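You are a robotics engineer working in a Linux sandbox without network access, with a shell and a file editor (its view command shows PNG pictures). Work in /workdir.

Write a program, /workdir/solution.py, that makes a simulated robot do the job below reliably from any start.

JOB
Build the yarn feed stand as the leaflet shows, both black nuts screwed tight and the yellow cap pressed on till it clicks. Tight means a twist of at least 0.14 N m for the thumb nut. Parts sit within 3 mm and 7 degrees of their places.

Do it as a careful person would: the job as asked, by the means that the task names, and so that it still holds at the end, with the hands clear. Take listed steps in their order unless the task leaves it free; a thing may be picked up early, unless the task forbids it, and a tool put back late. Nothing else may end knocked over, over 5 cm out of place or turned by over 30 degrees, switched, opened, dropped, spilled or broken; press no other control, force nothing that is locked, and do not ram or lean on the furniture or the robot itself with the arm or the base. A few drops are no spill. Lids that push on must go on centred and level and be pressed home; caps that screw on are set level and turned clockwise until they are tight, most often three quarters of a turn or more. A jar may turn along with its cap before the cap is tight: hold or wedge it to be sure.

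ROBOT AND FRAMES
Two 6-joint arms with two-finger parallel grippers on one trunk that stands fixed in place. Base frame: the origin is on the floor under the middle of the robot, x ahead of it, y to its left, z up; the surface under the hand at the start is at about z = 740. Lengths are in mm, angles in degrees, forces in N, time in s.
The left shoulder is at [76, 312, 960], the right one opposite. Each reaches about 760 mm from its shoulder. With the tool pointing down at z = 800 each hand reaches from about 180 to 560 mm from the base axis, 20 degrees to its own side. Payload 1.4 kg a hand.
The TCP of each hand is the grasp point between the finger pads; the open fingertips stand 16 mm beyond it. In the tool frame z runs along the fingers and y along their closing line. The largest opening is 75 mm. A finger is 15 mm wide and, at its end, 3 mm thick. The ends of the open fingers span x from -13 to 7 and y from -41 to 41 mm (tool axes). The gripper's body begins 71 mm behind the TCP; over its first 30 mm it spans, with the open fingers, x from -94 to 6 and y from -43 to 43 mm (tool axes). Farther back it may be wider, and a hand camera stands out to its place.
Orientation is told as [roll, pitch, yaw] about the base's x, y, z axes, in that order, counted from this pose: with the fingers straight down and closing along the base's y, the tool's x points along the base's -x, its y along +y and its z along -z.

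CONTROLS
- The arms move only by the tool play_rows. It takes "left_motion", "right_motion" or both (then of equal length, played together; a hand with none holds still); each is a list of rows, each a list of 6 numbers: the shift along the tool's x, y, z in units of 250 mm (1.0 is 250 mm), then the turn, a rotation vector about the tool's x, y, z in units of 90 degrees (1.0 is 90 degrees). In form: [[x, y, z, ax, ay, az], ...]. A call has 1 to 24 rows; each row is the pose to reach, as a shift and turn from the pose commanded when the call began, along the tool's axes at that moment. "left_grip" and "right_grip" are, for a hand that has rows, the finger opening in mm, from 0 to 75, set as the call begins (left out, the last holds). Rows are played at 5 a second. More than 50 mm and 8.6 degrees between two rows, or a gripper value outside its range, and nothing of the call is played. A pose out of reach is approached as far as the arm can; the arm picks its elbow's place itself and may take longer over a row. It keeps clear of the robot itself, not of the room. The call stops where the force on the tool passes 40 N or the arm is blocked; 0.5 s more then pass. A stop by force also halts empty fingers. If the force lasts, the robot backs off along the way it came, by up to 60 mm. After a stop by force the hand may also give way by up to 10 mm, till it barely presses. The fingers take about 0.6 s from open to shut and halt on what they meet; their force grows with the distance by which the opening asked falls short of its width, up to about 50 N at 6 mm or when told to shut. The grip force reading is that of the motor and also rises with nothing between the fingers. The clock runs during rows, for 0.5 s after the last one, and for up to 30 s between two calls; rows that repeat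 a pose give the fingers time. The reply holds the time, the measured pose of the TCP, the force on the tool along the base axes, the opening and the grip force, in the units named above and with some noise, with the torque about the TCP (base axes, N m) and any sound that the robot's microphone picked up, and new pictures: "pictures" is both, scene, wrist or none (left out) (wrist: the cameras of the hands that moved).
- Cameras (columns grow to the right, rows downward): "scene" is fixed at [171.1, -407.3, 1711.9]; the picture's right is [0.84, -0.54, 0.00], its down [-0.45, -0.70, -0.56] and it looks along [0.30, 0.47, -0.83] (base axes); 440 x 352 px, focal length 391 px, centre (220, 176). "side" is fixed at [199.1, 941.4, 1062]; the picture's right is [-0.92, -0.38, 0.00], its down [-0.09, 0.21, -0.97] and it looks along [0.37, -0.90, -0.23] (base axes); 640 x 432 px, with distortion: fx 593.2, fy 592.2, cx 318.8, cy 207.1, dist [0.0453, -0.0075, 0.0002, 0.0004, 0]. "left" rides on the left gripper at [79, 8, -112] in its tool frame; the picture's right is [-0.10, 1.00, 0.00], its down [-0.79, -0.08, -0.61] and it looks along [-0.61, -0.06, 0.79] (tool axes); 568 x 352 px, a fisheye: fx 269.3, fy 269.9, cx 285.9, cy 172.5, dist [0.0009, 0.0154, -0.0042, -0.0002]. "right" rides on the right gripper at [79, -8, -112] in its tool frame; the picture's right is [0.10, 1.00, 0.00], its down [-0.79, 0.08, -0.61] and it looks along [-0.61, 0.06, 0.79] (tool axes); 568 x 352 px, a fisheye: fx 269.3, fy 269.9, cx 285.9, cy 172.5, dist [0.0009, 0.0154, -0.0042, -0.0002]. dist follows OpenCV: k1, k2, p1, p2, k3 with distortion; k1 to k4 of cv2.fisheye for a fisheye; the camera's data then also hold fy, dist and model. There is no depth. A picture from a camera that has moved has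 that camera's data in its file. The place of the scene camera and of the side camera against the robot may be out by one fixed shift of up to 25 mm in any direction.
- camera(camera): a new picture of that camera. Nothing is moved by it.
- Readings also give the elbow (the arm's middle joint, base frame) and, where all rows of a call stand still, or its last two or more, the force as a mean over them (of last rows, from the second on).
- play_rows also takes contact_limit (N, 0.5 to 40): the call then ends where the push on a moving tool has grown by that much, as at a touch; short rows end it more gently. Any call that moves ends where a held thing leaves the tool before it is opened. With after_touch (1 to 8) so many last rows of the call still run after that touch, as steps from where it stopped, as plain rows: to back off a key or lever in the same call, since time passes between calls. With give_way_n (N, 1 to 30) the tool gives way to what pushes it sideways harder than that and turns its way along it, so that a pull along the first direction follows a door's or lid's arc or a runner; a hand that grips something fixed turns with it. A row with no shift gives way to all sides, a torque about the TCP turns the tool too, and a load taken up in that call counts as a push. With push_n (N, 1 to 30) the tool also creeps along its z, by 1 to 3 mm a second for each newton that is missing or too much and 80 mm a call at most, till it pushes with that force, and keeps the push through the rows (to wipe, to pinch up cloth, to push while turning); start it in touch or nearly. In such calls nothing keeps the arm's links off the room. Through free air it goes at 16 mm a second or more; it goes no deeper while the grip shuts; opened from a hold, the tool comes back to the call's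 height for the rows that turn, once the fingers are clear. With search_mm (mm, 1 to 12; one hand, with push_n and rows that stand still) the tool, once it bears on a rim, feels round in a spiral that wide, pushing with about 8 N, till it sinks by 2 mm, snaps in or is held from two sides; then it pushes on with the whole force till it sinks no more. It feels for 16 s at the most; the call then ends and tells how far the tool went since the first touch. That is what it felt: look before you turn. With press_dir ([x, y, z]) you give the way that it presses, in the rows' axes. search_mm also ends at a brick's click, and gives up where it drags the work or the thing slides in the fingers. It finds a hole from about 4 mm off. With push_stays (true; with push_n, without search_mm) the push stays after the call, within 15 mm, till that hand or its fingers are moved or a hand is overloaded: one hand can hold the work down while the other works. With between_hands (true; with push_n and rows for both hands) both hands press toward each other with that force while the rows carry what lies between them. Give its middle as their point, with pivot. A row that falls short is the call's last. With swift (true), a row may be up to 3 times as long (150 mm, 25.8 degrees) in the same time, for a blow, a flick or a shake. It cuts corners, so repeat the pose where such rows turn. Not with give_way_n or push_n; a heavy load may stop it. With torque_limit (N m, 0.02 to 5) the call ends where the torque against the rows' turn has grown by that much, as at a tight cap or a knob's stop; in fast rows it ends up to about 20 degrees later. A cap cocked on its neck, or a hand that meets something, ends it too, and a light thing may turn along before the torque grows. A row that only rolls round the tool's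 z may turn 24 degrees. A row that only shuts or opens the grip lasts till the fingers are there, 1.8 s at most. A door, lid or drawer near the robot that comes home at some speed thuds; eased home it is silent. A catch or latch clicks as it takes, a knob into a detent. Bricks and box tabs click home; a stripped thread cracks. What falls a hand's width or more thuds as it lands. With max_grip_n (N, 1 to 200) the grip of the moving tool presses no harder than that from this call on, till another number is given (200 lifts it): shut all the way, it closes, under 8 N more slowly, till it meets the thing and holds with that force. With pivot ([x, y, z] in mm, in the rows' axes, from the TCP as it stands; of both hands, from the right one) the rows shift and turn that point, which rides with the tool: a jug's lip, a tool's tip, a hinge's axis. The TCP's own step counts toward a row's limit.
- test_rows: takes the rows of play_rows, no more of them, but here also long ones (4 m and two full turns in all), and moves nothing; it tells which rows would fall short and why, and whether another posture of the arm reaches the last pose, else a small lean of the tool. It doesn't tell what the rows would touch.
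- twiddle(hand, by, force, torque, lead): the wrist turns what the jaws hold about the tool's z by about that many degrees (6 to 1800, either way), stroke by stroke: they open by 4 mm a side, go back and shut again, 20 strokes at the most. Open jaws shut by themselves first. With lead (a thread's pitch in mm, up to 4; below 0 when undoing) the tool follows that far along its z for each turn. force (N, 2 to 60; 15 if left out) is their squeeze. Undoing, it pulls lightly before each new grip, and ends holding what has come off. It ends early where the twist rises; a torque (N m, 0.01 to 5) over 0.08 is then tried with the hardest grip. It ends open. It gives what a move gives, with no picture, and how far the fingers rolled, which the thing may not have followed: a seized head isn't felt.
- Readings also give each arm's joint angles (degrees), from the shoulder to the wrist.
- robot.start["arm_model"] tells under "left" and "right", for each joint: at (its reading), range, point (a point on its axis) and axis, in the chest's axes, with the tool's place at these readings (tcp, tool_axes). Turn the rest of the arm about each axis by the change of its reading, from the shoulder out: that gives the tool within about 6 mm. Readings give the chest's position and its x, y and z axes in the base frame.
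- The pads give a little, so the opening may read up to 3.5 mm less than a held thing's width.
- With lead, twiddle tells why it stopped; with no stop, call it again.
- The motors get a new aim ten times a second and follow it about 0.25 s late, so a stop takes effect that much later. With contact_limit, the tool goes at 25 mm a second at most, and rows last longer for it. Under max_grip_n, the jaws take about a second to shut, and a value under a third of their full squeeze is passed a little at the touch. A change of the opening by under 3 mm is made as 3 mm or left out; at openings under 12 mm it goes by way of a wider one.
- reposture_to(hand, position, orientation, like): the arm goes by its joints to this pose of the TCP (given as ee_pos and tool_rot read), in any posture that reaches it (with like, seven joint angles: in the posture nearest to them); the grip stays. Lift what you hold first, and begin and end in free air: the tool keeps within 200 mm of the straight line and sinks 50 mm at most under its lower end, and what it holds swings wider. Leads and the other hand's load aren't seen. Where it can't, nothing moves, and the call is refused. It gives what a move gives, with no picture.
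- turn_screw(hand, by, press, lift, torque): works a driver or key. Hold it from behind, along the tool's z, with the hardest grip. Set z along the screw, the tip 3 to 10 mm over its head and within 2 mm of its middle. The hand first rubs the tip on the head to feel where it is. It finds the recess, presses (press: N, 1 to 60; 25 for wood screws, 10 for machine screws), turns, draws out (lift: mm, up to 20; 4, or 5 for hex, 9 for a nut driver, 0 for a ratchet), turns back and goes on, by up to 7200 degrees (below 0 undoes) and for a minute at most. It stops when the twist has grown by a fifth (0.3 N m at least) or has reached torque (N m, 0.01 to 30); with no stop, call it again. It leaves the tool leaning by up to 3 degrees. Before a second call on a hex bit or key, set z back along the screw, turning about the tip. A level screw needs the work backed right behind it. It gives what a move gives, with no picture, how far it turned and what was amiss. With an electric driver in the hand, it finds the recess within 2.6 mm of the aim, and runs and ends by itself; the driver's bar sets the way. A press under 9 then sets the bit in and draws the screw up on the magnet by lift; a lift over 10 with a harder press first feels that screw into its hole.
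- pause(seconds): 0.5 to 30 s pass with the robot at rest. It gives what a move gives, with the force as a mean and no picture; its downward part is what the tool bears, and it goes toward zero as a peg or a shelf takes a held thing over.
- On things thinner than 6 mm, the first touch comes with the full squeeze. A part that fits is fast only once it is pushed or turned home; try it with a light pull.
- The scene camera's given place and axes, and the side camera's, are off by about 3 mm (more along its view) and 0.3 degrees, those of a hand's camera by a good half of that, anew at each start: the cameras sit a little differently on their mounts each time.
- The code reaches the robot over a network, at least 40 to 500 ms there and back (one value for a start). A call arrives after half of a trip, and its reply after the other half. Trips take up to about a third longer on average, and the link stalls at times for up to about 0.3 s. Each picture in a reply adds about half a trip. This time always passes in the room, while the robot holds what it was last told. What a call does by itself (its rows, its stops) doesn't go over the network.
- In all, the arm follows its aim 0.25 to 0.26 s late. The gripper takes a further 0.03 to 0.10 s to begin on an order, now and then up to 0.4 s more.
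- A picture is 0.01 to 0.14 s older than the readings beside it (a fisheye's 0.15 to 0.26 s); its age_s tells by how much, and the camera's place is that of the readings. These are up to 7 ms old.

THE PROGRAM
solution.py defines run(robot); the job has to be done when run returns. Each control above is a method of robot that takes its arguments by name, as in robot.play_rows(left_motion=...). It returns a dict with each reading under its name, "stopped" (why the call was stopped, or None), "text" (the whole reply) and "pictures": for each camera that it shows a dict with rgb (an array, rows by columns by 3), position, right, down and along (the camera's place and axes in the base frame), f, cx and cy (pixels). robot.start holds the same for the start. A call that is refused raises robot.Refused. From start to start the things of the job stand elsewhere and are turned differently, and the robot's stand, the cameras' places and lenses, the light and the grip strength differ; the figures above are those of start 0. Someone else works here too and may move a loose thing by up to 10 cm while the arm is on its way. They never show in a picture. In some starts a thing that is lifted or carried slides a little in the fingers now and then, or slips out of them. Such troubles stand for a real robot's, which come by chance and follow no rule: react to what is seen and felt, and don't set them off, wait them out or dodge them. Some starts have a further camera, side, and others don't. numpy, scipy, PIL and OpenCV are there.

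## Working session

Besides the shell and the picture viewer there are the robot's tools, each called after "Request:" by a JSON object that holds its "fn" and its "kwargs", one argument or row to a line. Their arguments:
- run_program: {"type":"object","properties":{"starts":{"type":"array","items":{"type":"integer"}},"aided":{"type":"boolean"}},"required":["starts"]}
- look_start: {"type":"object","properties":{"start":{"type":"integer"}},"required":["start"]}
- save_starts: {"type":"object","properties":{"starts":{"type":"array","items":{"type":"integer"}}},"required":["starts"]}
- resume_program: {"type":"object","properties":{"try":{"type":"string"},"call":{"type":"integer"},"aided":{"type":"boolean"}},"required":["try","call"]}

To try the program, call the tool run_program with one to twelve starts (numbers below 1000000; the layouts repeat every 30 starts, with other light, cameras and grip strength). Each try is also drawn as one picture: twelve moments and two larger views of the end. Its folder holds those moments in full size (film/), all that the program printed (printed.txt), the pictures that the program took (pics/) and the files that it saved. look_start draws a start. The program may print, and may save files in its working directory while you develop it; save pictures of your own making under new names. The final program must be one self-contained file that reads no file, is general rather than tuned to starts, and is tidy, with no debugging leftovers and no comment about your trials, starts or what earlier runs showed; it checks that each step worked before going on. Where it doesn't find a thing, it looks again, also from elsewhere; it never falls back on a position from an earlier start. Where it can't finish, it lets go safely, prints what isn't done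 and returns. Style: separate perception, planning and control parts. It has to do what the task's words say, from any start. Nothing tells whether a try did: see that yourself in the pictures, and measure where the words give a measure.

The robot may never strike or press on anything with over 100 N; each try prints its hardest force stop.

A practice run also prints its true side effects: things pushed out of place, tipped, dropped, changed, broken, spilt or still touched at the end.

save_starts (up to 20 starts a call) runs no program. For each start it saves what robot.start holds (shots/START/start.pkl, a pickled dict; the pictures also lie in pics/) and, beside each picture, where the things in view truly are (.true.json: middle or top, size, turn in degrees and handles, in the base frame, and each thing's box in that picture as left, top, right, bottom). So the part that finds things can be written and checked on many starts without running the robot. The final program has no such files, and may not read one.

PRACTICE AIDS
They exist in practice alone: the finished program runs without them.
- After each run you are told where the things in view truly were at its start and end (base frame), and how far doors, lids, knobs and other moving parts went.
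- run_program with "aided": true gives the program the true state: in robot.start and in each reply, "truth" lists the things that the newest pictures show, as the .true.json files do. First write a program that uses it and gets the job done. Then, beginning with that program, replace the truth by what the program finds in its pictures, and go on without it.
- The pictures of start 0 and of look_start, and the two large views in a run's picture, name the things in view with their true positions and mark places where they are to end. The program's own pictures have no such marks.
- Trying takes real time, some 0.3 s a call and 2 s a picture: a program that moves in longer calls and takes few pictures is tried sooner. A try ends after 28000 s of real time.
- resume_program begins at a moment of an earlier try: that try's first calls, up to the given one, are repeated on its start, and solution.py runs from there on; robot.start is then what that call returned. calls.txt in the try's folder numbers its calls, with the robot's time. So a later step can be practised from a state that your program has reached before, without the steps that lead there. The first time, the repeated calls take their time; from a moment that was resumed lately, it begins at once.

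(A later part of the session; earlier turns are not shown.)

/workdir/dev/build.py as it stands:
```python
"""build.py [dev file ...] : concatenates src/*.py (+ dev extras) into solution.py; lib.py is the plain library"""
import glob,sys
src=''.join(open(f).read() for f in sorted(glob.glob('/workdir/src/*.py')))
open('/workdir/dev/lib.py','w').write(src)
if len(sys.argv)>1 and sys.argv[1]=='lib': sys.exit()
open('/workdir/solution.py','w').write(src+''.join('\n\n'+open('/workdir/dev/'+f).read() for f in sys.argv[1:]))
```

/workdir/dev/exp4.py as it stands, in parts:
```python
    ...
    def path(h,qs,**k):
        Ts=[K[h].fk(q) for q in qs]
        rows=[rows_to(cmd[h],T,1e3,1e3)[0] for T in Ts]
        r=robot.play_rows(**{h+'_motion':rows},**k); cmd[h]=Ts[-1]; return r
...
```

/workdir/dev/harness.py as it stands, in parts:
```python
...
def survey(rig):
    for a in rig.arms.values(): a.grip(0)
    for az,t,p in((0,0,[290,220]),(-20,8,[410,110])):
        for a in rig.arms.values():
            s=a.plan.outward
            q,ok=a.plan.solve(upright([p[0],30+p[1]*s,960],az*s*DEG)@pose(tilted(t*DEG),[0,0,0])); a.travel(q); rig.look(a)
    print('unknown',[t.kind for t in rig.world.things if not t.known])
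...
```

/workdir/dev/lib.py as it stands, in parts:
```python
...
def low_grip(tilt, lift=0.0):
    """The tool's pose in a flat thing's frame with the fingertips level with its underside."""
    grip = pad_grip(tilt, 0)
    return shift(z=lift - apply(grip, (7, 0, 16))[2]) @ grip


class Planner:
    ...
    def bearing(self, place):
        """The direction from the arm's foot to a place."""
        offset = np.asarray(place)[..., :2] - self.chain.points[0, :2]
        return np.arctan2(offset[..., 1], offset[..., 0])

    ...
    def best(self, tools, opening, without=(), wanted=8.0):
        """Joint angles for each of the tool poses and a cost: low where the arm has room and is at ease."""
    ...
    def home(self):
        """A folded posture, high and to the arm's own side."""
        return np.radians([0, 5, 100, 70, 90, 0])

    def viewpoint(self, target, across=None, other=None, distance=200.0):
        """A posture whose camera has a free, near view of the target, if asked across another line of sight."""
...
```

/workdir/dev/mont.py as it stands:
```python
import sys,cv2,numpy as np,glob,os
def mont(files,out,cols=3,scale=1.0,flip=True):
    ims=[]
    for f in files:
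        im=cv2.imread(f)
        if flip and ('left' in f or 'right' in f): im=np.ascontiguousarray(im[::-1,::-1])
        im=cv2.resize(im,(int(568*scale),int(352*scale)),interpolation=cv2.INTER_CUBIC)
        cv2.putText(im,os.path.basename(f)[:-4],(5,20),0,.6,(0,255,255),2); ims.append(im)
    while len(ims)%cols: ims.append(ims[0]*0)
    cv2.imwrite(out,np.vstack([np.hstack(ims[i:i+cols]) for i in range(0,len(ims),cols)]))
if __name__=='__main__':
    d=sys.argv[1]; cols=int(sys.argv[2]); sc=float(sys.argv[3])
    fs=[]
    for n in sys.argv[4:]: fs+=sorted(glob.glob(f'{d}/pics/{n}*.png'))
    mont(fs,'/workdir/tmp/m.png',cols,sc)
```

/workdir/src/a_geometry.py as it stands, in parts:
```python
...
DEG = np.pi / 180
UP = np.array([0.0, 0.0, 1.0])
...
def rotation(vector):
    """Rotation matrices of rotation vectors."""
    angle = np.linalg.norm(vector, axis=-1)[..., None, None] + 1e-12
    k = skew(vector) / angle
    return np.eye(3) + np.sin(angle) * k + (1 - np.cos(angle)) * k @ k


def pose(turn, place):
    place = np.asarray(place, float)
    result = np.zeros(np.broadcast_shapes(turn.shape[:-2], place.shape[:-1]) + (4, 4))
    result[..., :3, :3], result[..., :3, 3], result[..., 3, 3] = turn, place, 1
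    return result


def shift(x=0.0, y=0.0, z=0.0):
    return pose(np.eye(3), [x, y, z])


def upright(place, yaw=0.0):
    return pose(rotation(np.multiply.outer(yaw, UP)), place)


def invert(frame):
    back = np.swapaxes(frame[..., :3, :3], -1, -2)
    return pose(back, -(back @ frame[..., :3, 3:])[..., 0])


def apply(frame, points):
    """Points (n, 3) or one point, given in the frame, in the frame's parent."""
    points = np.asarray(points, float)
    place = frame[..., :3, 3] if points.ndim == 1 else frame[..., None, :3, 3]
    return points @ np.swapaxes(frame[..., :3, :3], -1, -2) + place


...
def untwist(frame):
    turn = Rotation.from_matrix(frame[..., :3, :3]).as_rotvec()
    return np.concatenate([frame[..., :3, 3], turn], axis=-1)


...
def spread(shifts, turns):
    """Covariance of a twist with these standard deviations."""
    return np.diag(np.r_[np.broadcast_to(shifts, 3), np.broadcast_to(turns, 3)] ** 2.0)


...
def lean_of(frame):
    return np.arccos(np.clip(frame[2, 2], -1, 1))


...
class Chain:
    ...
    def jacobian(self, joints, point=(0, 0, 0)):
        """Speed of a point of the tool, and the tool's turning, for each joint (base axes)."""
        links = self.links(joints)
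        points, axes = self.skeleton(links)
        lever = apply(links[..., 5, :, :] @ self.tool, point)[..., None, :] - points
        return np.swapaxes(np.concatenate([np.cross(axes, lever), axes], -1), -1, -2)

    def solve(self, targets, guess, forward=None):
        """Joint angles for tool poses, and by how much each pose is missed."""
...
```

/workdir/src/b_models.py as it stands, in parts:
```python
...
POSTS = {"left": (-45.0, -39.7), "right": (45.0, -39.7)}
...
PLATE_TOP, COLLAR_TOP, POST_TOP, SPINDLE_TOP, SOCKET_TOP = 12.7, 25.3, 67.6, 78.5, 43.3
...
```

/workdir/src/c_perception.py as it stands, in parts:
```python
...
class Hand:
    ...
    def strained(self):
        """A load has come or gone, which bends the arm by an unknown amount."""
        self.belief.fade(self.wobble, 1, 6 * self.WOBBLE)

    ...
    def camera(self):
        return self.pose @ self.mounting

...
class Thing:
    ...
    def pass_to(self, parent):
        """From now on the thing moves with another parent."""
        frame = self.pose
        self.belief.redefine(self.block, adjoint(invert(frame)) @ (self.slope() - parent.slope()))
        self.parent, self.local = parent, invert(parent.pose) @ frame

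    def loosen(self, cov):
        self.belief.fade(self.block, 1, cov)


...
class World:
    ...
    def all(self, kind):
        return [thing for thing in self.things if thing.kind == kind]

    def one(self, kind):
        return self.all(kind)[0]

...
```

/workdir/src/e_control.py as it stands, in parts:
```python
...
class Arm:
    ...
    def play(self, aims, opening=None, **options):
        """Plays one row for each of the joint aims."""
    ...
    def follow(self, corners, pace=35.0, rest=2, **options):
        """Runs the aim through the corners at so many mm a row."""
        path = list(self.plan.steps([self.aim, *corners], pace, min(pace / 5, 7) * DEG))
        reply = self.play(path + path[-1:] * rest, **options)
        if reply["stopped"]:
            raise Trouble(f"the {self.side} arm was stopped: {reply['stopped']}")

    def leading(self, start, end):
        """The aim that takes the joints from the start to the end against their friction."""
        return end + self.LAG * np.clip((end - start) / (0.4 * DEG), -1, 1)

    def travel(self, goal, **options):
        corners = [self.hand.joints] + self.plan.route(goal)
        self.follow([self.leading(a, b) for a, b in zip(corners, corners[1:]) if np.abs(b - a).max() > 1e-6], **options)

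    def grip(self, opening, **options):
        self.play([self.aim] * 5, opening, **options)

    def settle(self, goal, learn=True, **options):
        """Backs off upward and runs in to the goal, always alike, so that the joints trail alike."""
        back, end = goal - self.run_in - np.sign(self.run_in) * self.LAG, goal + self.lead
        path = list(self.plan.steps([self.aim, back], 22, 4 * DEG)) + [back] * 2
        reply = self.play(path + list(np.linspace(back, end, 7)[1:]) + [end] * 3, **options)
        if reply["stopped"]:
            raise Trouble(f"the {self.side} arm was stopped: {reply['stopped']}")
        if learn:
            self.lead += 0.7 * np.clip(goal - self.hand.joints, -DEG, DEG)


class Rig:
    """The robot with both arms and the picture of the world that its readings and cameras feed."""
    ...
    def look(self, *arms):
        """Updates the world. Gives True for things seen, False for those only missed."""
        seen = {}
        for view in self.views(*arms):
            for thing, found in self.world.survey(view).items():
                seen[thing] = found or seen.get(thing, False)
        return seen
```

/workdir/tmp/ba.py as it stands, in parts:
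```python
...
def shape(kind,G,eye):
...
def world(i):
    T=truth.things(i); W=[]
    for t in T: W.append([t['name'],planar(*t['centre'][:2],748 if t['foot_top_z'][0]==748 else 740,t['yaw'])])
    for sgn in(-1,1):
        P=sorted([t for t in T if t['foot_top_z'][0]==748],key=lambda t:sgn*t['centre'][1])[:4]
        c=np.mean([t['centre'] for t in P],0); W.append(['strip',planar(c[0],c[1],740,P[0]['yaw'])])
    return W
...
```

Request:
{"fn": "run_program", "kwargs": {
  "starts": [1]
}}

```text
start 1: the program ran to its end; ended at 208 s after 68 calls; force stops 0; side effects: none; picture: runs/008_start1/film.png
truly, at the start (base frame, mm): feed stand base middle [491.0, 25.0, 779.0], turned -92.0 degrees; tension disc middle [358.0, 319.0, 752.0], turned -79.0 degrees; wax ring middle [379.0, 211.0, 754.0], turned -79.0 degrees; brass weight middle [348.0, 373.0, 753.0], turned -79.0 degrees; cone seat middle [493.0, 231.0, 745.0], turned -91.0 degrees; yarn cone middle [620.0, -274.0, 785.0], turned -99.0 degrees; tension disc middle [408.0, -264.0, 752.0], turned -62.0 degrees; wax ring middle [357.0, -167.0, 754.0], turned -62.0 degrees; brass weight middle [434.0, -313.0, 753.0], turned -62.0 degrees; cone seat middle [613.0, -163.0, 745.0], turned -92.0 degrees; yarn cone middle [637.0, 242.0, 785.0], turned -100.0 degrees; square mast middle [712.0, -121.0, 837.0], turned -114.0 degrees; guide bar middle [574.0, 415.0, 747.0], turned -118.0 degrees; thumb nut middle [368.0, 265.0, 754.0], turned -79.0 degrees; thumb nut middle [383.0, -216.0, 754.0], turned -62.0 degrees; mast cap middle [530.0, -228.0, 748.0], turned -91.0 degrees
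truly, at the end (base frame, mm): feed stand base middle [491.0, 25.0, 779.0], turned -92.0 degrees; tension disc middle [358.0, 319.0, 752.0], turned -79.0 degrees; wax ring middle [379.0, 211.0, 754.0], turned -79.0 degrees; brass weight middle [348.0, 373.0, 753.0], turned -79.0 degrees; cone seat middle [493.0, 231.0, 745.0], turned -91.0 degrees; yarn cone middle [620.0, -274.0, 785.0], turned -99.0 degrees; tension disc middle [408.0, -264.0, 752.0], turned -62.0 degrees; wax ring middle [357.0, -167.0, 754.0], turned -62.0 degrees; brass weight middle [434.0, -313.0, 753.0], turned -62.0 degrees; cone seat middle [613.0, -163.0, 745.0], turned -92.0 degrees; yarn cone middle [637.0, 242.0, 785.0], turned -100.0 degrees; square mast middle [712.0, -121.0, 837.0], turned -114.0 degrees; guide bar middle [574.0, 415.0, 747.0], turned -118.0 degrees; thumb nut middle [368.0, 265.0, 754.0], turned -79.0 degrees; thumb nut middle [383.0, -216.0, 754.0], turned -62.0 degrees; mast cap middle [530.0, -228.0, 748.0], turned -91.0 degrees
 0.15  0.02] [ 0.67 -0.48  0.02]
   creep [ 0.    0.04 -0.05  0.02  0.    0.  ] lead [ 0.43  1.12 -1.07 -0.52  0.76  0.64]
left True [37.38 38.42 85.81  3.49 89.73 -1.12] run-in [  1.27  -6.28 -21.46]
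   [ 0.06 -0.12 -0.15  0.75  0.03  0.  ] [-1.53 -0.53  0.13]
   [ 0.14 -0.1  -0.05 -0.04  0.17  0.25] [ 0.48 -1.1   1.43]
   [-0.05  0.01  0.18 -0.24  0.    0.09] [-0.11  0.43 -0.64]
   [-0.1  -0.12  0.2  -0.04 -0.37 -0.12] [-0.71  0.04 -0.1 ]
   [-0.11 -0.17  0.36 -0.1  -0.1  -0.15] [-1.22  0.91 -0.58]
   [ 0.03  0.08 -0.47  0.31  0.12  0.13] [ 1.16 -0.01  1.67]
   [ 0.14  0.1   0.   -0.07  0.27  0.14] [ 0.12 -0.77 -0.81]
   creep [ 0.01 -0.04  0.11 -0.17  0.    0.01] lead [ 0.35  1.35 -1.12 -0.93  0.68  0.4 ]
right True [35.92 40.3  80.46 37.62 90.8   1.1 ] run-in [  3.78   1.36 -19.68]
   [ 0.11  0.13  0.09  0.04  0.07 -0.13] [-0.94  0.62 -1.56]
   [-0.13  0.16 -0.37 -0.1  -0.13 -0.08] [ 2.11 -0.71  0.67]
   [ 0.03 -0.    0.14  0.23  0.05  0.04] [-1.69  0.11 -0.85]
   [-0.07 -0.01  0.37 -0.12 -0.17 -0.13] [-1.53 -0.19 -1.7 ]
   [-0.07 -0.14  0.08 -0.13 -0.3  -0.  ] [0.37 0.26 0.85]
   [-0.01 -0.   -0.01  0.18  0.14 -0.07] [-0.68 -0.53 -0.06]
   [ 0.09  0.11 -0.31  0.1   0.05  0.35] [1.08 0.95 0.65]
   creep [-0.01  0.02 -0.03  0.01 -0.   -0.01] lead [-0.32  1.13 -0.75 -0.94 -0.45  0.56]
right True [  9.53  19.24 120.46  30.85  90.78   1.03] run-in [  3.17   1.53 -12.49]
   [-0.07  0.08  0.26 -0.51 -0.1  -0.32] [ 0.22 -0.34 -1.35]
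   [ 0.04 -0.1   0.21 -0.16  0.11  0.13] [-0.49 -0.03 -0.26]
   [ 0.09  0.47 -0.49  0.42  0.06  0.22] [ 0.39  0.49 -0.62]
   [ 0.04  0.02  0.09 -0.29  0.1  -0.08] [ 0.6  -0.13 -0.39]
   [-0.   -0.35  0.29 -0.36  0.01  0.02] [ 0.39 -0.01  0.69]
   [-0.11  0.22 -0.26  0.51 -0.03 -0.11] [-0.94 -0.59 -0.19]
   [-0.08 -0.18  0.17 -0.23 -0.13  0.11] [0.26 0.05 0.29]
   creep [-0.02  0.03 -0.05  0.01 -0.   -0.02] lead [-0.26  1.01 -0.93 -0.5  -0.46  0.6 ]
right True [41.65 44.91 74.29  5.85 90.83  1.08] run-in [  5.46   1.06 -23.18]
   [ 0.04 -0.48  0.37  0.22 -0.02  0.07] [-1.79  0.48  1.68]
   [ 0.07  0.08 -0.36  0.44  0.18 -0.17] [0.1  0.07 0.45]
   [-0.05 -0.08  0.11 -0.15 -0.12 -0.04] [ 0.08 -0.21  0.5 ]
   [-0.03 -0.16  0.35 -0.08 -0.16  0.11] [-1.08  0.21 -0.6 ]
   [ 0.15  0.07 -0.11  0.14  0.36 -0.04] [-0.04  0.51 -0.38]
   [-0.09  0.01 -0.12  0.15 -0.23  0.14] [ 0.05 -0.15  0.29]
   [ 0.09  0.13 -0.31  0.31  0.28 -0.18] [ 0.25  0.08 -0.  ]
   creep [-0.01 -0.04  0.12 -0.18 -0.   -0.01] lead [-0.39  1.31 -0.87 -1.22 -0.67  0.67]
```

```bash
cd /workdir; sed -i 's/self.lead += 0.7 \*/self.lead += 0.4 */' src/e_control.py; cat > dev/exp7.py <<'EOF'
def plan_grip(rig,a,t,place,tilts,opening):
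    turns=np.radians(np.arange(-40,41,10)); best=None
    for tilt in tilts:
        g=low_grip(tilt*DEG); p=t.pose[:3,3]
        q1,c1=a.plan.best(upright(p,a.plan.bearing(p)+turns)@g,opening,[t])
        q2,c2=a.plan.best(upright(place,a.plan.bearing(place)+turns)@g,opening,[t])
        c=c1.min()+c2.min()+(tilt/50)**2
        if best is None or c<best[0]: best=(c,tilt,g,a.plan.bearing(p)+turns[c1.argmin()],a.plan.bearing(place)+turns[c2.argmin()])
    print('plan',t.kind,round(best[0],2),best[1],best[3]/DEG,best[4]/DEG); return best[2:]
def rel(a,t): return untwist(invert(a.hand.pose)@t.pose)[:3]
def pick(rig,a,t,g,az):
    op=2*t.shape.radius+16
    goal=lambda dz: a.plan.solve(upright(t.pose[:3,3]+dz*UP,az)@g)[0]
    a.travel(goal(45),opening=op); print('hover',rig.look(a).get(t))
    a.settle(goal(10)); print('low',rig.look(a).get(t),(invert(upright(t.pose[:3,3],az))@a.hand.pose@invert(g))[:3,3],a.force)
    a.settle(goal(-2.5),learn=False); print('down',rig.look(a).get(t),(invert(upright(t.pose[:3,3],az))@a.hand.pose@invert(g))[:3,3],a.force,rel(a,t))
    a.grip(0,max_grip_n=25); t.loosen(spread((2,2,.1),(.3*DEG,.3*DEG,0))); a.hand.strained()
    print('shut',a.hand.opening,rig.reply[a.side+'_grasp_force'],rig.look(a).get(t),rel(a,t),a.force)
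    t.pass_to(a.hand); t.loosen(spread(.3,(DEG,DEG,0)))
    q=a.hand.joints; a.follow([a.leading(q,a.plan.solve(shift(z=35)@a.hand.pose,q)[0])],pace=12); a.hand.strained()
    print('lifted',a.hand.opening,rig.look(a).get(t),rel(a,t),'tilt',lean_of(invert(g)@t.pose@invert(t.pose)@g)/DEG,untwist(g@invert(a.hand.pose)@t.pose)[3:5]/DEG)
def carry_goal(a,t,place,az):
    inh=invert(t.pose)@a.hand.pose
    y=inh[:3,1]; return a.plan.solve(upright(place,az-(np.arctan2(y[1],y[0])-np.pi/2))@inh,slack=-a.lead.clip(-.45*DEG,.45*DEG))
def swing(a,t):
    return a.chain.jacobian(a.hand.joints,rel(a,t))[:3,1]
def align(rig,a,o,t,top,az,gap=3.5,off=(0,0),tol=.45):
    base=rig.world.one('base')
    def tip(): return apply(base.pose,top)+rotation(UP*az)@[*off,0]
    def err():
        d=swing(a,t); e=t.pose[:3,3]-tip(); return rotation(-UP*az)@np.r_[(e-d*e[2]/d[2])[:2],e[2]]
    for k in range(5):
        for i in range(5):
            d=swing(a,t); a.settle(carry_goal(a,t,tip()+d*gap/d[2],az)[0]); e=err(); print('     settle',e)
            if np.hypot(*e[:2])<(tol if k else 1.5): break
        s=rig.look(a,o); e=err(); print('   look',s.get(t),s.get(base),e,rel(a,t))
        if np.hypot(*e[:2])<tol+.15: break
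    return err
def engage(rig,a,t,err,depth=6):
    d=swing(a,t); aim=a.aim.copy(); aim[1]+=(err()[2]+depth)/-d[2]
    f0=a.force; a.play(list(np.linspace(a.aim,aim,6)[1:])+[aim]*3); e=err(); print('   engage',e,'dF',a.force-f0); return e[2]
def experiment(robot):
    rig=Rig(robot); w=rig.world; base=w.one('base')
    survey(rig)
    for a in rig.arms.values(): a.travel(a.plan.home())
    a,o=rig.arms['left'],rig.arms['right']
    t=max(w.all('tension disc'),key=lambda t:t.pose[1,3]); top=[*POSTS['left'],POST_TOP]
    g,az,az2=plan_grip(rig,a,t,apply(base.pose,top),range(0,46,5),50)
    pick(rig,a,t,g,az)
    q=carry_goal(a,t,apply(base.pose,top)+25*UP,az2)[0]; a.travel(q)
    p=apply(base.pose,top); o.travel(o.plan.viewpoint(p,p-a.hand.camera[:3,3])); print('observer',o.hand.joints/DEG,p-o.hand.camera[:3,3])
    print(rig.look(a,o).get(t),rel(a,t))
    for off in((0,0),(1,0),(-1,0),(0,1),(0,-1),(2,0),(-2,0),(0,2),(0,-2),(3,0),(0,3)):
        print('offset',off); err=align(rig,a,o,t,top,az2,off=off)
        z=engage(rig,a,t,err); a.hand.strained(); rig.look(a,o); print('   then',err(),rel(a,t),base.pose[:2,3])
        q=a.hand.joints; a.follow([a.leading(q,a.plan.solve(shift(z=20)@a.hand.pose,q)[0])],pace=6); a.hand.strained()
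EOF
python3 dev/build.py harness.py exp7.py
```

```text
(no output)
```

Request:
{"fn": "run_program", "kwargs": {
  "starts": [1]
}}

```text
start 1: the program ran to its end; ended at 431 s after 155 calls; force stops 0; side effects: fs disc0 is still touched; picture: runs/009_start1/film.png
truly, at the start (base frame, mm): feed stand base middle [491.0, 25.0, 779.0], turned -92.0 degrees; tension disc middle [358.0, 319.0, 752.0], turned -79.0 degrees; wax ring middle [379.0, 211.0, 754.0], turned -79.0 degrees; brass weight middle [348.0, 373.0, 753.0], turned -79.0 degrees; cone seat middle [493.0, 231.0, 745.0], turned -91.0 degrees; yarn cone middle [620.0, -274.0, 785.0], turned -99.0 degrees; tension disc middle [408.0, -264.0, 752.0], turned -62.0 degrees; wax ring middle [357.0, -167.0, 754.0], turned -62.0 degrees; brass weight middle [434.0, -313.0, 753.0], turned -62.0 degrees; cone seat middle [613.0, -163.0, 745.0], turned -92.0 degrees; yarn cone middle [637.0, 242.0, 785.0], turned -100.0 degrees; square mast middle [712.0, -121.0, 837.0], turned -114.0 degrees; guide bar middle [574.0, 415.0, 747.0], turned -118.0 degrees; thumb nut middle [368.0, 265.0, 754.0], turned -79.0 degrees; thumb nut middle [383.0, -216.0, 754.0], turned -62.0 degrees; mast cap middle [530.0, -228.0, 748.0], turned -91.0 degrees
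truly, at the end (base frame, mm): feed stand base middle [491.0, 25.0, 779.0], turned -92.0 degrees; tension disc middle [449.0, 74.0, 820.0], turned -42.0 degrees; wax ring middle [378.0, 211.0, 754.0], turned -79.0 degrees; brass weight middle [347.0, 373.0, 753.0], turned -79.0 degrees; cone seat middle [493.0, 231.0, 745.0], turned -91.0 degrees; yarn cone middle [620.0, -274.0, 785.0], turned -99.0 degrees; tension disc middle [408.0, -264.0, 752.0], turned -62.0 degrees; wax ring middle [357.0, -167.0, 754.0], turned -62.0 degrees; brass weight middle [434.0, -313.0, 753.0], turned -62.0 degrees; cone seat middle [613.0, -163.0, 745.0], turned -92.0 degrees; yarn cone middle [637.0, 242.0, 785.0], turned -100.0 degrees; square mast middle [712.0, -121.0, 837.0], turned -114.0 degrees; guide bar middle [574.0, 415.0, 747.0], turned -118.0 degrees; thumb nut middle [368.0, 265.0, 754.0], turned -79.0 degrees; thumb nut middle [383.0, -216.0, 754.0], turned -62.0 degrees; mast cap middle [530.0, -228.0, 748.0], turned -91.0 degrees
0.7  -1.27  4.75]
   look True True [ 0.8  -1.38  4.88] [ 0.59  1.14 14.24]
     settle [0.39 0.62 3.39]
     settle [-0.39  0.8   2.64]
     settle [-0.43  0.11  4.08]
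   look True True [-0.6  -0.24  4.09] [ 0.63  1.14 14.25]
     settle [-0.84  0.31  2.62]
     settle [0.07 0.49 3.69]
     settle [-0.43 -0.84  3.75]
     settle [ 1.2  -0.15  4.3 ]
     settle [-1.01  0.37  3.3 ]
   look True True [-0.84  0.32  3.23] [ 0.62  1.11 14.25]
     settle [ 0.33 -1.34  3.91]
     settle [-0.49  0.42  1.94]
     settle [0.26 0.52 4.16]
     settle [-0.41  0.63  2.88]
     settle [-0.44 -1.02  4.14]
   look True True [-0.14 -0.6   4.03] [ 0.57  1.1  14.27]
     settle [ 0.09 -0.47  3.74]
     settle [-0.28  1.17  2.2 ]
     settle [-0.28  1.11  2.63]
     settle [-0.15 -0.78  3.45]
     settle [ 0.55 -1.09  4.3 ]
   look True True [ 0.21 -1.52  4.41] [ 0.6   1.11 14.28]
   engage [ 0.52 -1.9   3.48] dF [-0.43  0.35  3.38]
   then [ 0.91 -1.91  3.5 ] [ 0.6   1.11 14.28] [499.43  16.67]
offset (3, 0)
     settle [-0.04 -1.12  3.55]
   look True True [-0.4  -0.51  3.34] [ 0.59  1.12 14.26]
     settle [-1.53 -0.96  3.08]
     settle [ 2.28 -0.47  5.74]
     settle [0.36 0.51 4.53]
     settle [ 1.72 -0.26  3.49]
     settle [-0.77  0.26  4.08]
   look True True [-0.79 -0.06  4.17] [ 0.61  1.1  14.27]
     settle [-1.19 -0.36  1.93]
     settle [ 1.13 -0.11  5.87]
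     settle [-1.63  1.22  2.26]
     settle [-0.32 -1.    3.51]
     settle [-1.28  0.5   2.62]
   look True True [-1.72  0.66  2.64] [ 0.6   1.12 14.27]
     settle [ 1.12 -0.18  3.99]
     settle [ 0.09 -0.19  3.96]
   look True True [ 0.35 -0.49  3.91] [ 0.61  1.1  14.28]
     settle [0.14 0.15 3.45]
   look True True [0.07 0.   3.47] [ 0.62  1.09 14.28]
   engage [ 0.26 -0.46  3.36] dF [-0.58  0.41  2.51]
   then [ 0.25 -0.08  3.34] [ 0.62  1.08 14.28] [499.44  16.63]
offset (0, 3)
     settle [ 0.52 -0.69  4.22]
   look True True [ 0.76 -1.14  4.27] [ 0.64  1.05 14.3 ]
     settle [0.86 0.08 3.23]
     settle [-0.55  0.24  3.39]
     settle [-0.9  -0.25  4.03]
     settle [-1.39  0.77  3.22]
     settle [1.13 0.44 3.35]
   look True True [1.35 0.29 3.37] [ 0.64  1.02 14.31]
     settle [-1.34  0.93  3.17]
     settle [ 0.04 -1.43  2.84]
     settle [-0.4   0.76  3.16]
     settle [ 1.34 -1.11  4.12]
     settle [-0.33  0.32  4.04]
   look True True [-0.06  0.15  4.18] [ 0.64  0.98 14.32]
   engage [ 1.73 -2.27 -5.86] dF [-0.99  0.61  0.45]
   then [ 1.94 -1.75 -5.91] [ 0.64  0.98 14.31] [499.44  16.62]
```

```bash
cd /workdir; grep -v "settle\|  look" runs/009_start1/printed.txt; ls runs/009_start1/pics | head -20; python3 dev/mont.py runs/009_start1 3 1 005 006 007 008 009 010 011 012 013
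```

```text
unknown []
plan tension disc inf 0 -37.25628379414671 -0.49569498911185556
hover True
low True [-0.71  0.03  7.93] [-2.82  0.56  0.95]
down True [-0.02 -0.28 -1.99] [-2.92  0.11  3.08] [ 0.98  0.26 14.01]
shut 33.0 22.1 True [ 1.42 -0.31 13.63] [-2.34  0.26  2.62]
lifted 33.0 True [ 1.26 -0.24 13.44] tilt 0.00019067845051184352 [-0.07  0.19]
observer [17.97 54.55 52.41 63.33 61.7  11.17] [  42.03  216.48 -155.59]
True [ 1.01  0.88 13.82]
offset (0, 0)
   engage [ 1.43 -0.76 -5.09] dF [-0.1   0.22 -0.06]
   then [ 1.75 -0.85 -5.4 ] [ 0.61  1.01 13.97] [499.33  16.83]
offset (1, 0)
   engage [ 0.54 -0.08 -3.19] dF [0.22 0.34 0.12]
   then [ 0.74 -0.   -3.14] [ 0.6   1.06 14.02] [499.38  16.83]
offset (-1, 0)
   engage [ 1.7  -0.83 -3.13] dF [ 2.36 -1.45  0.68]
   then [ 2.16 -0.68 -3.02] [ 0.6   1.08 14.07] [499.41  16.81]
offset (0, 1)
   engage [ 1.87 -1.59 -5.33] dF [ 1.03 -0.43 -0.17]
   then [ 2.08 -1.34 -5.53] [ 0.58  1.07 14.12] [499.42  16.83]
offset (0, -1)
   engage [ 0.41 -0.25  3.46] dF [ 0.3  -0.15  3.66]
   then [ 0.78 -0.33  3.71] [ 0.6   1.08 14.16] [499.41  16.82]
offset (2, 0)
   engage [-0.23  0.21  3.28] dF [-0.07  0.08  3.05]
   then [0.04 0.16 3.59] [ 0.63  1.18 14.19] [499.43  16.79]
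offset (-2, 0)
   engage [ 2.35 -1.66 -3.44] dF [ 3.29 -2.02  0.85]
   then [ 3.03 -1.81 -3.33] [ 0.59  1.18 14.22] [499.43  16.76]
offset (0, 2)
   engage [ 1.51 -1.27 -5.47] dF [-0.1  -0.14  0.73]
   then [ 1.86 -0.68 -5.54] [ 0.59  1.14 14.24] [499.43  16.71]
offset (0, -2)
   engage [ 0.52 -1.9   3.48] dF [-0.43  0.35  3.38]
   then [ 0.91 -1.91  3.5 ] [ 0.6   1.11 14.28] [499.43  16.67]
offset (3, 0)
   engage [ 0.26 -0.46  3.36] dF [-0.58  0.41  2.51]
   then [ 0.25 -0.08  3.34] [ 0.62  1.08 14.28] [499.44  16.63]
offset (0, 3)
   engage [ 1.73 -2.27 -5.86] dF [-0.99  0.61  0.45]
   then [ 1.94 -1.75 -5.91] [ 0.64  0.98 14.31] [499.44  16.62]
000_left.json
000_left.png
000_right.json
000_right.png
000_scene.json
000_scene.png
000_side.json
000_side.png
005_left.json
005_left.png
008_right.json
008_right.png
010_left.json
010_left.png
013_right.json
013_right.png
019_left.json
019_left.png
021_left.json
021_left.png
```

View /workdir/tmp/m.png

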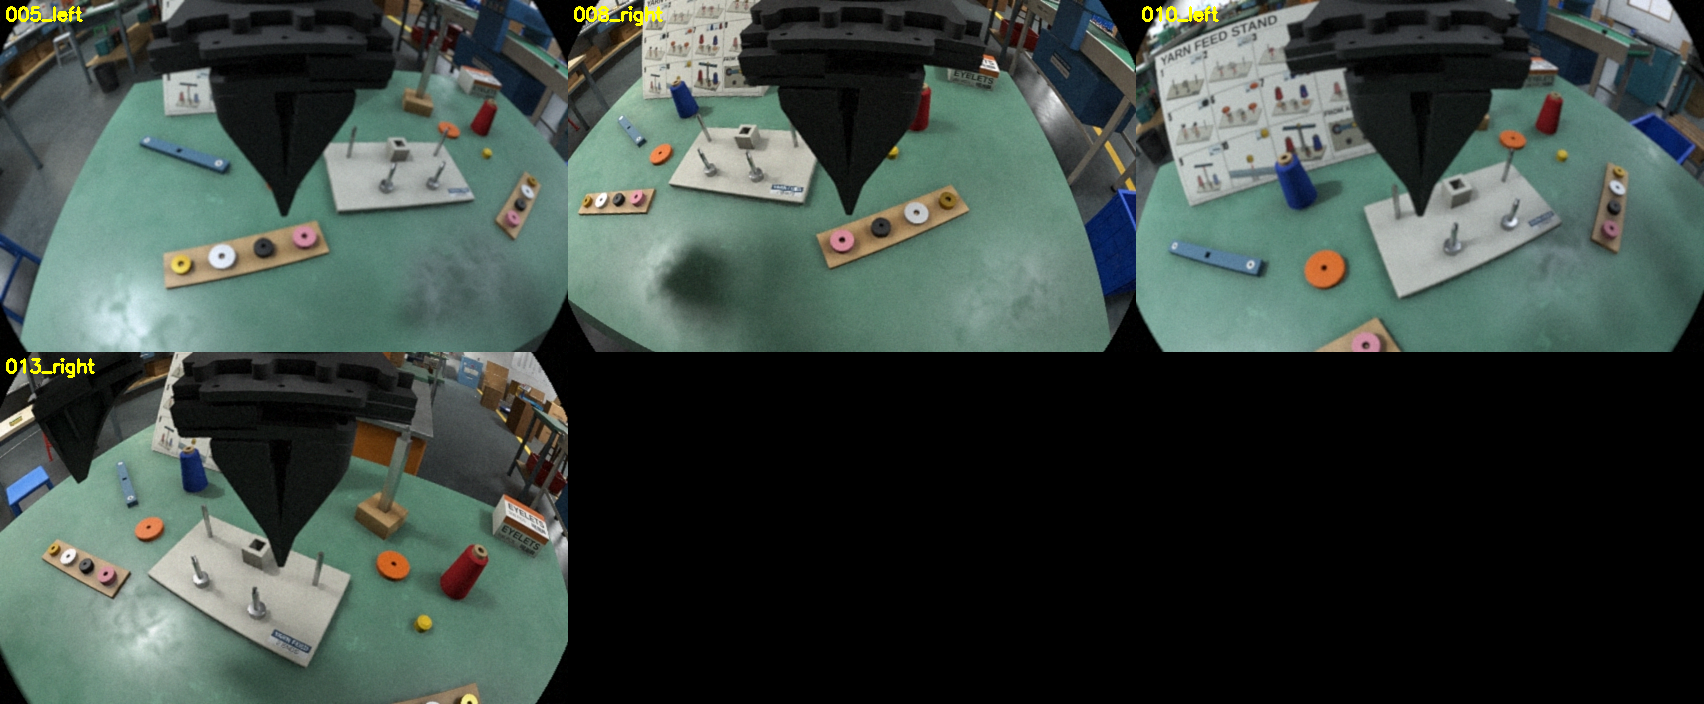

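```bash
cd /workdir; ls runs/009_start1/pics | grep png | tr '\n' ' ' | cut -c1-700; python3 dev/mont.py runs/009_start1 3 1 019 023 025 030
```

```text
000_left.png 000_right.png 000_scene.png 000_side.png 005_left.png 008_right.png 010_left.png 013_right.png 019_left.png 021_left.png 024_left.png 027_left.png 029_left.png 034_left.png 034_right.png 037_left.png 037_right.png 043_left.png 043_right.png 045_left.png 045_right.png 050_left.png 050_right.png 052_left.png 052_right.png 057_left.png 057_right.png 059_left.png 059_right.png 064_left.png 064_right.png 068_left.png 068_right.png 070_left.png 070_right.png 074_left.png 074_right.png 077_left.png 077_right.png 081_left.png 081_right.png 089_left.png 089_right.png 095_left.png 095_right.png 098_left.png 098_right.png 103_left.png 103_right.png 105_left.png 105_right.png 109_left.png 1
```

View /workdir/tmp/m.png

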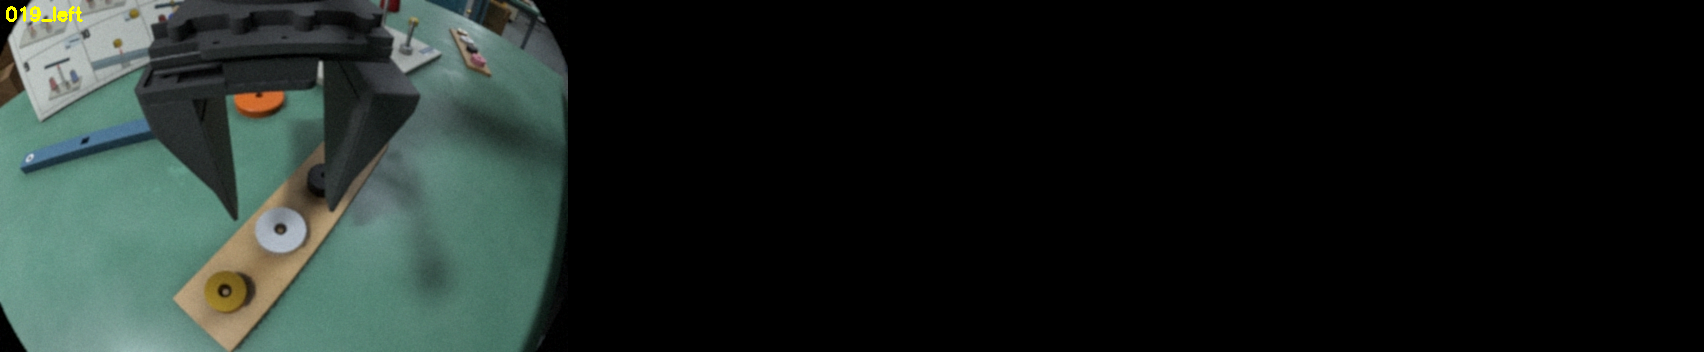

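```bash
cd /workdir; cat > dev/pv.py <<'EOF'
"""pv.py RUN COLS SCALE CROPW name... : crops (centred on the fingertips unless name@x,y) -> tmp/m.png"""
import sys,cv2,glob,numpy as np,os
d=sorted(glob.glob('/workdir/runs/'+sys.argv[1]+'*'))[-1]; cols=int(sys.argv[2]); sc=float(sys.argv[3]); W=int(sys.argv[4]); ims=[]
for a in sys.argv[5:]:
    n,_,c=a.partition('@')
    for f in sorted(glob.glob(f'{d}/pics/{n}*.png')):
        im=cv2.imread(f)
        if 'left' in f[-10:] or 'right' in f[-10:]: im=np.ascontiguousarray(im[::-1,::-1])
        if W:
            x,y=map(int,c.split(',')) if c else (284,215); H=W*3//4
            im=cv2.getRectSubPix(im,(W,H),(x,y))
        else: im=cv2.resize(im,(568,352))
        im=(255*(im/255)**.8).astype(np.uint8)
        im=cv2.resize(im,None,fx=sc,fy=sc,interpolation=cv2.INTER_CUBIC); cv2.putText(im,os.path.basename(f)[:-4],(5,18),0,.55,(0,255,255),2); ims.append(im)
while len(ims)%cols: ims.append(ims[0]*0)
cv2.imwrite('/workdir/tmp/m.png',np.vstack([np.hstack(ims[i:i+cols]) for i in range(0,len(ims),cols)]))
EOF
python3 dev/pv.py 009 4 2 200 024 027 043_l 043_r@284,260 045_l 045_r@284,260 070_l 070_r@284,260
```

```text
(no output)
```

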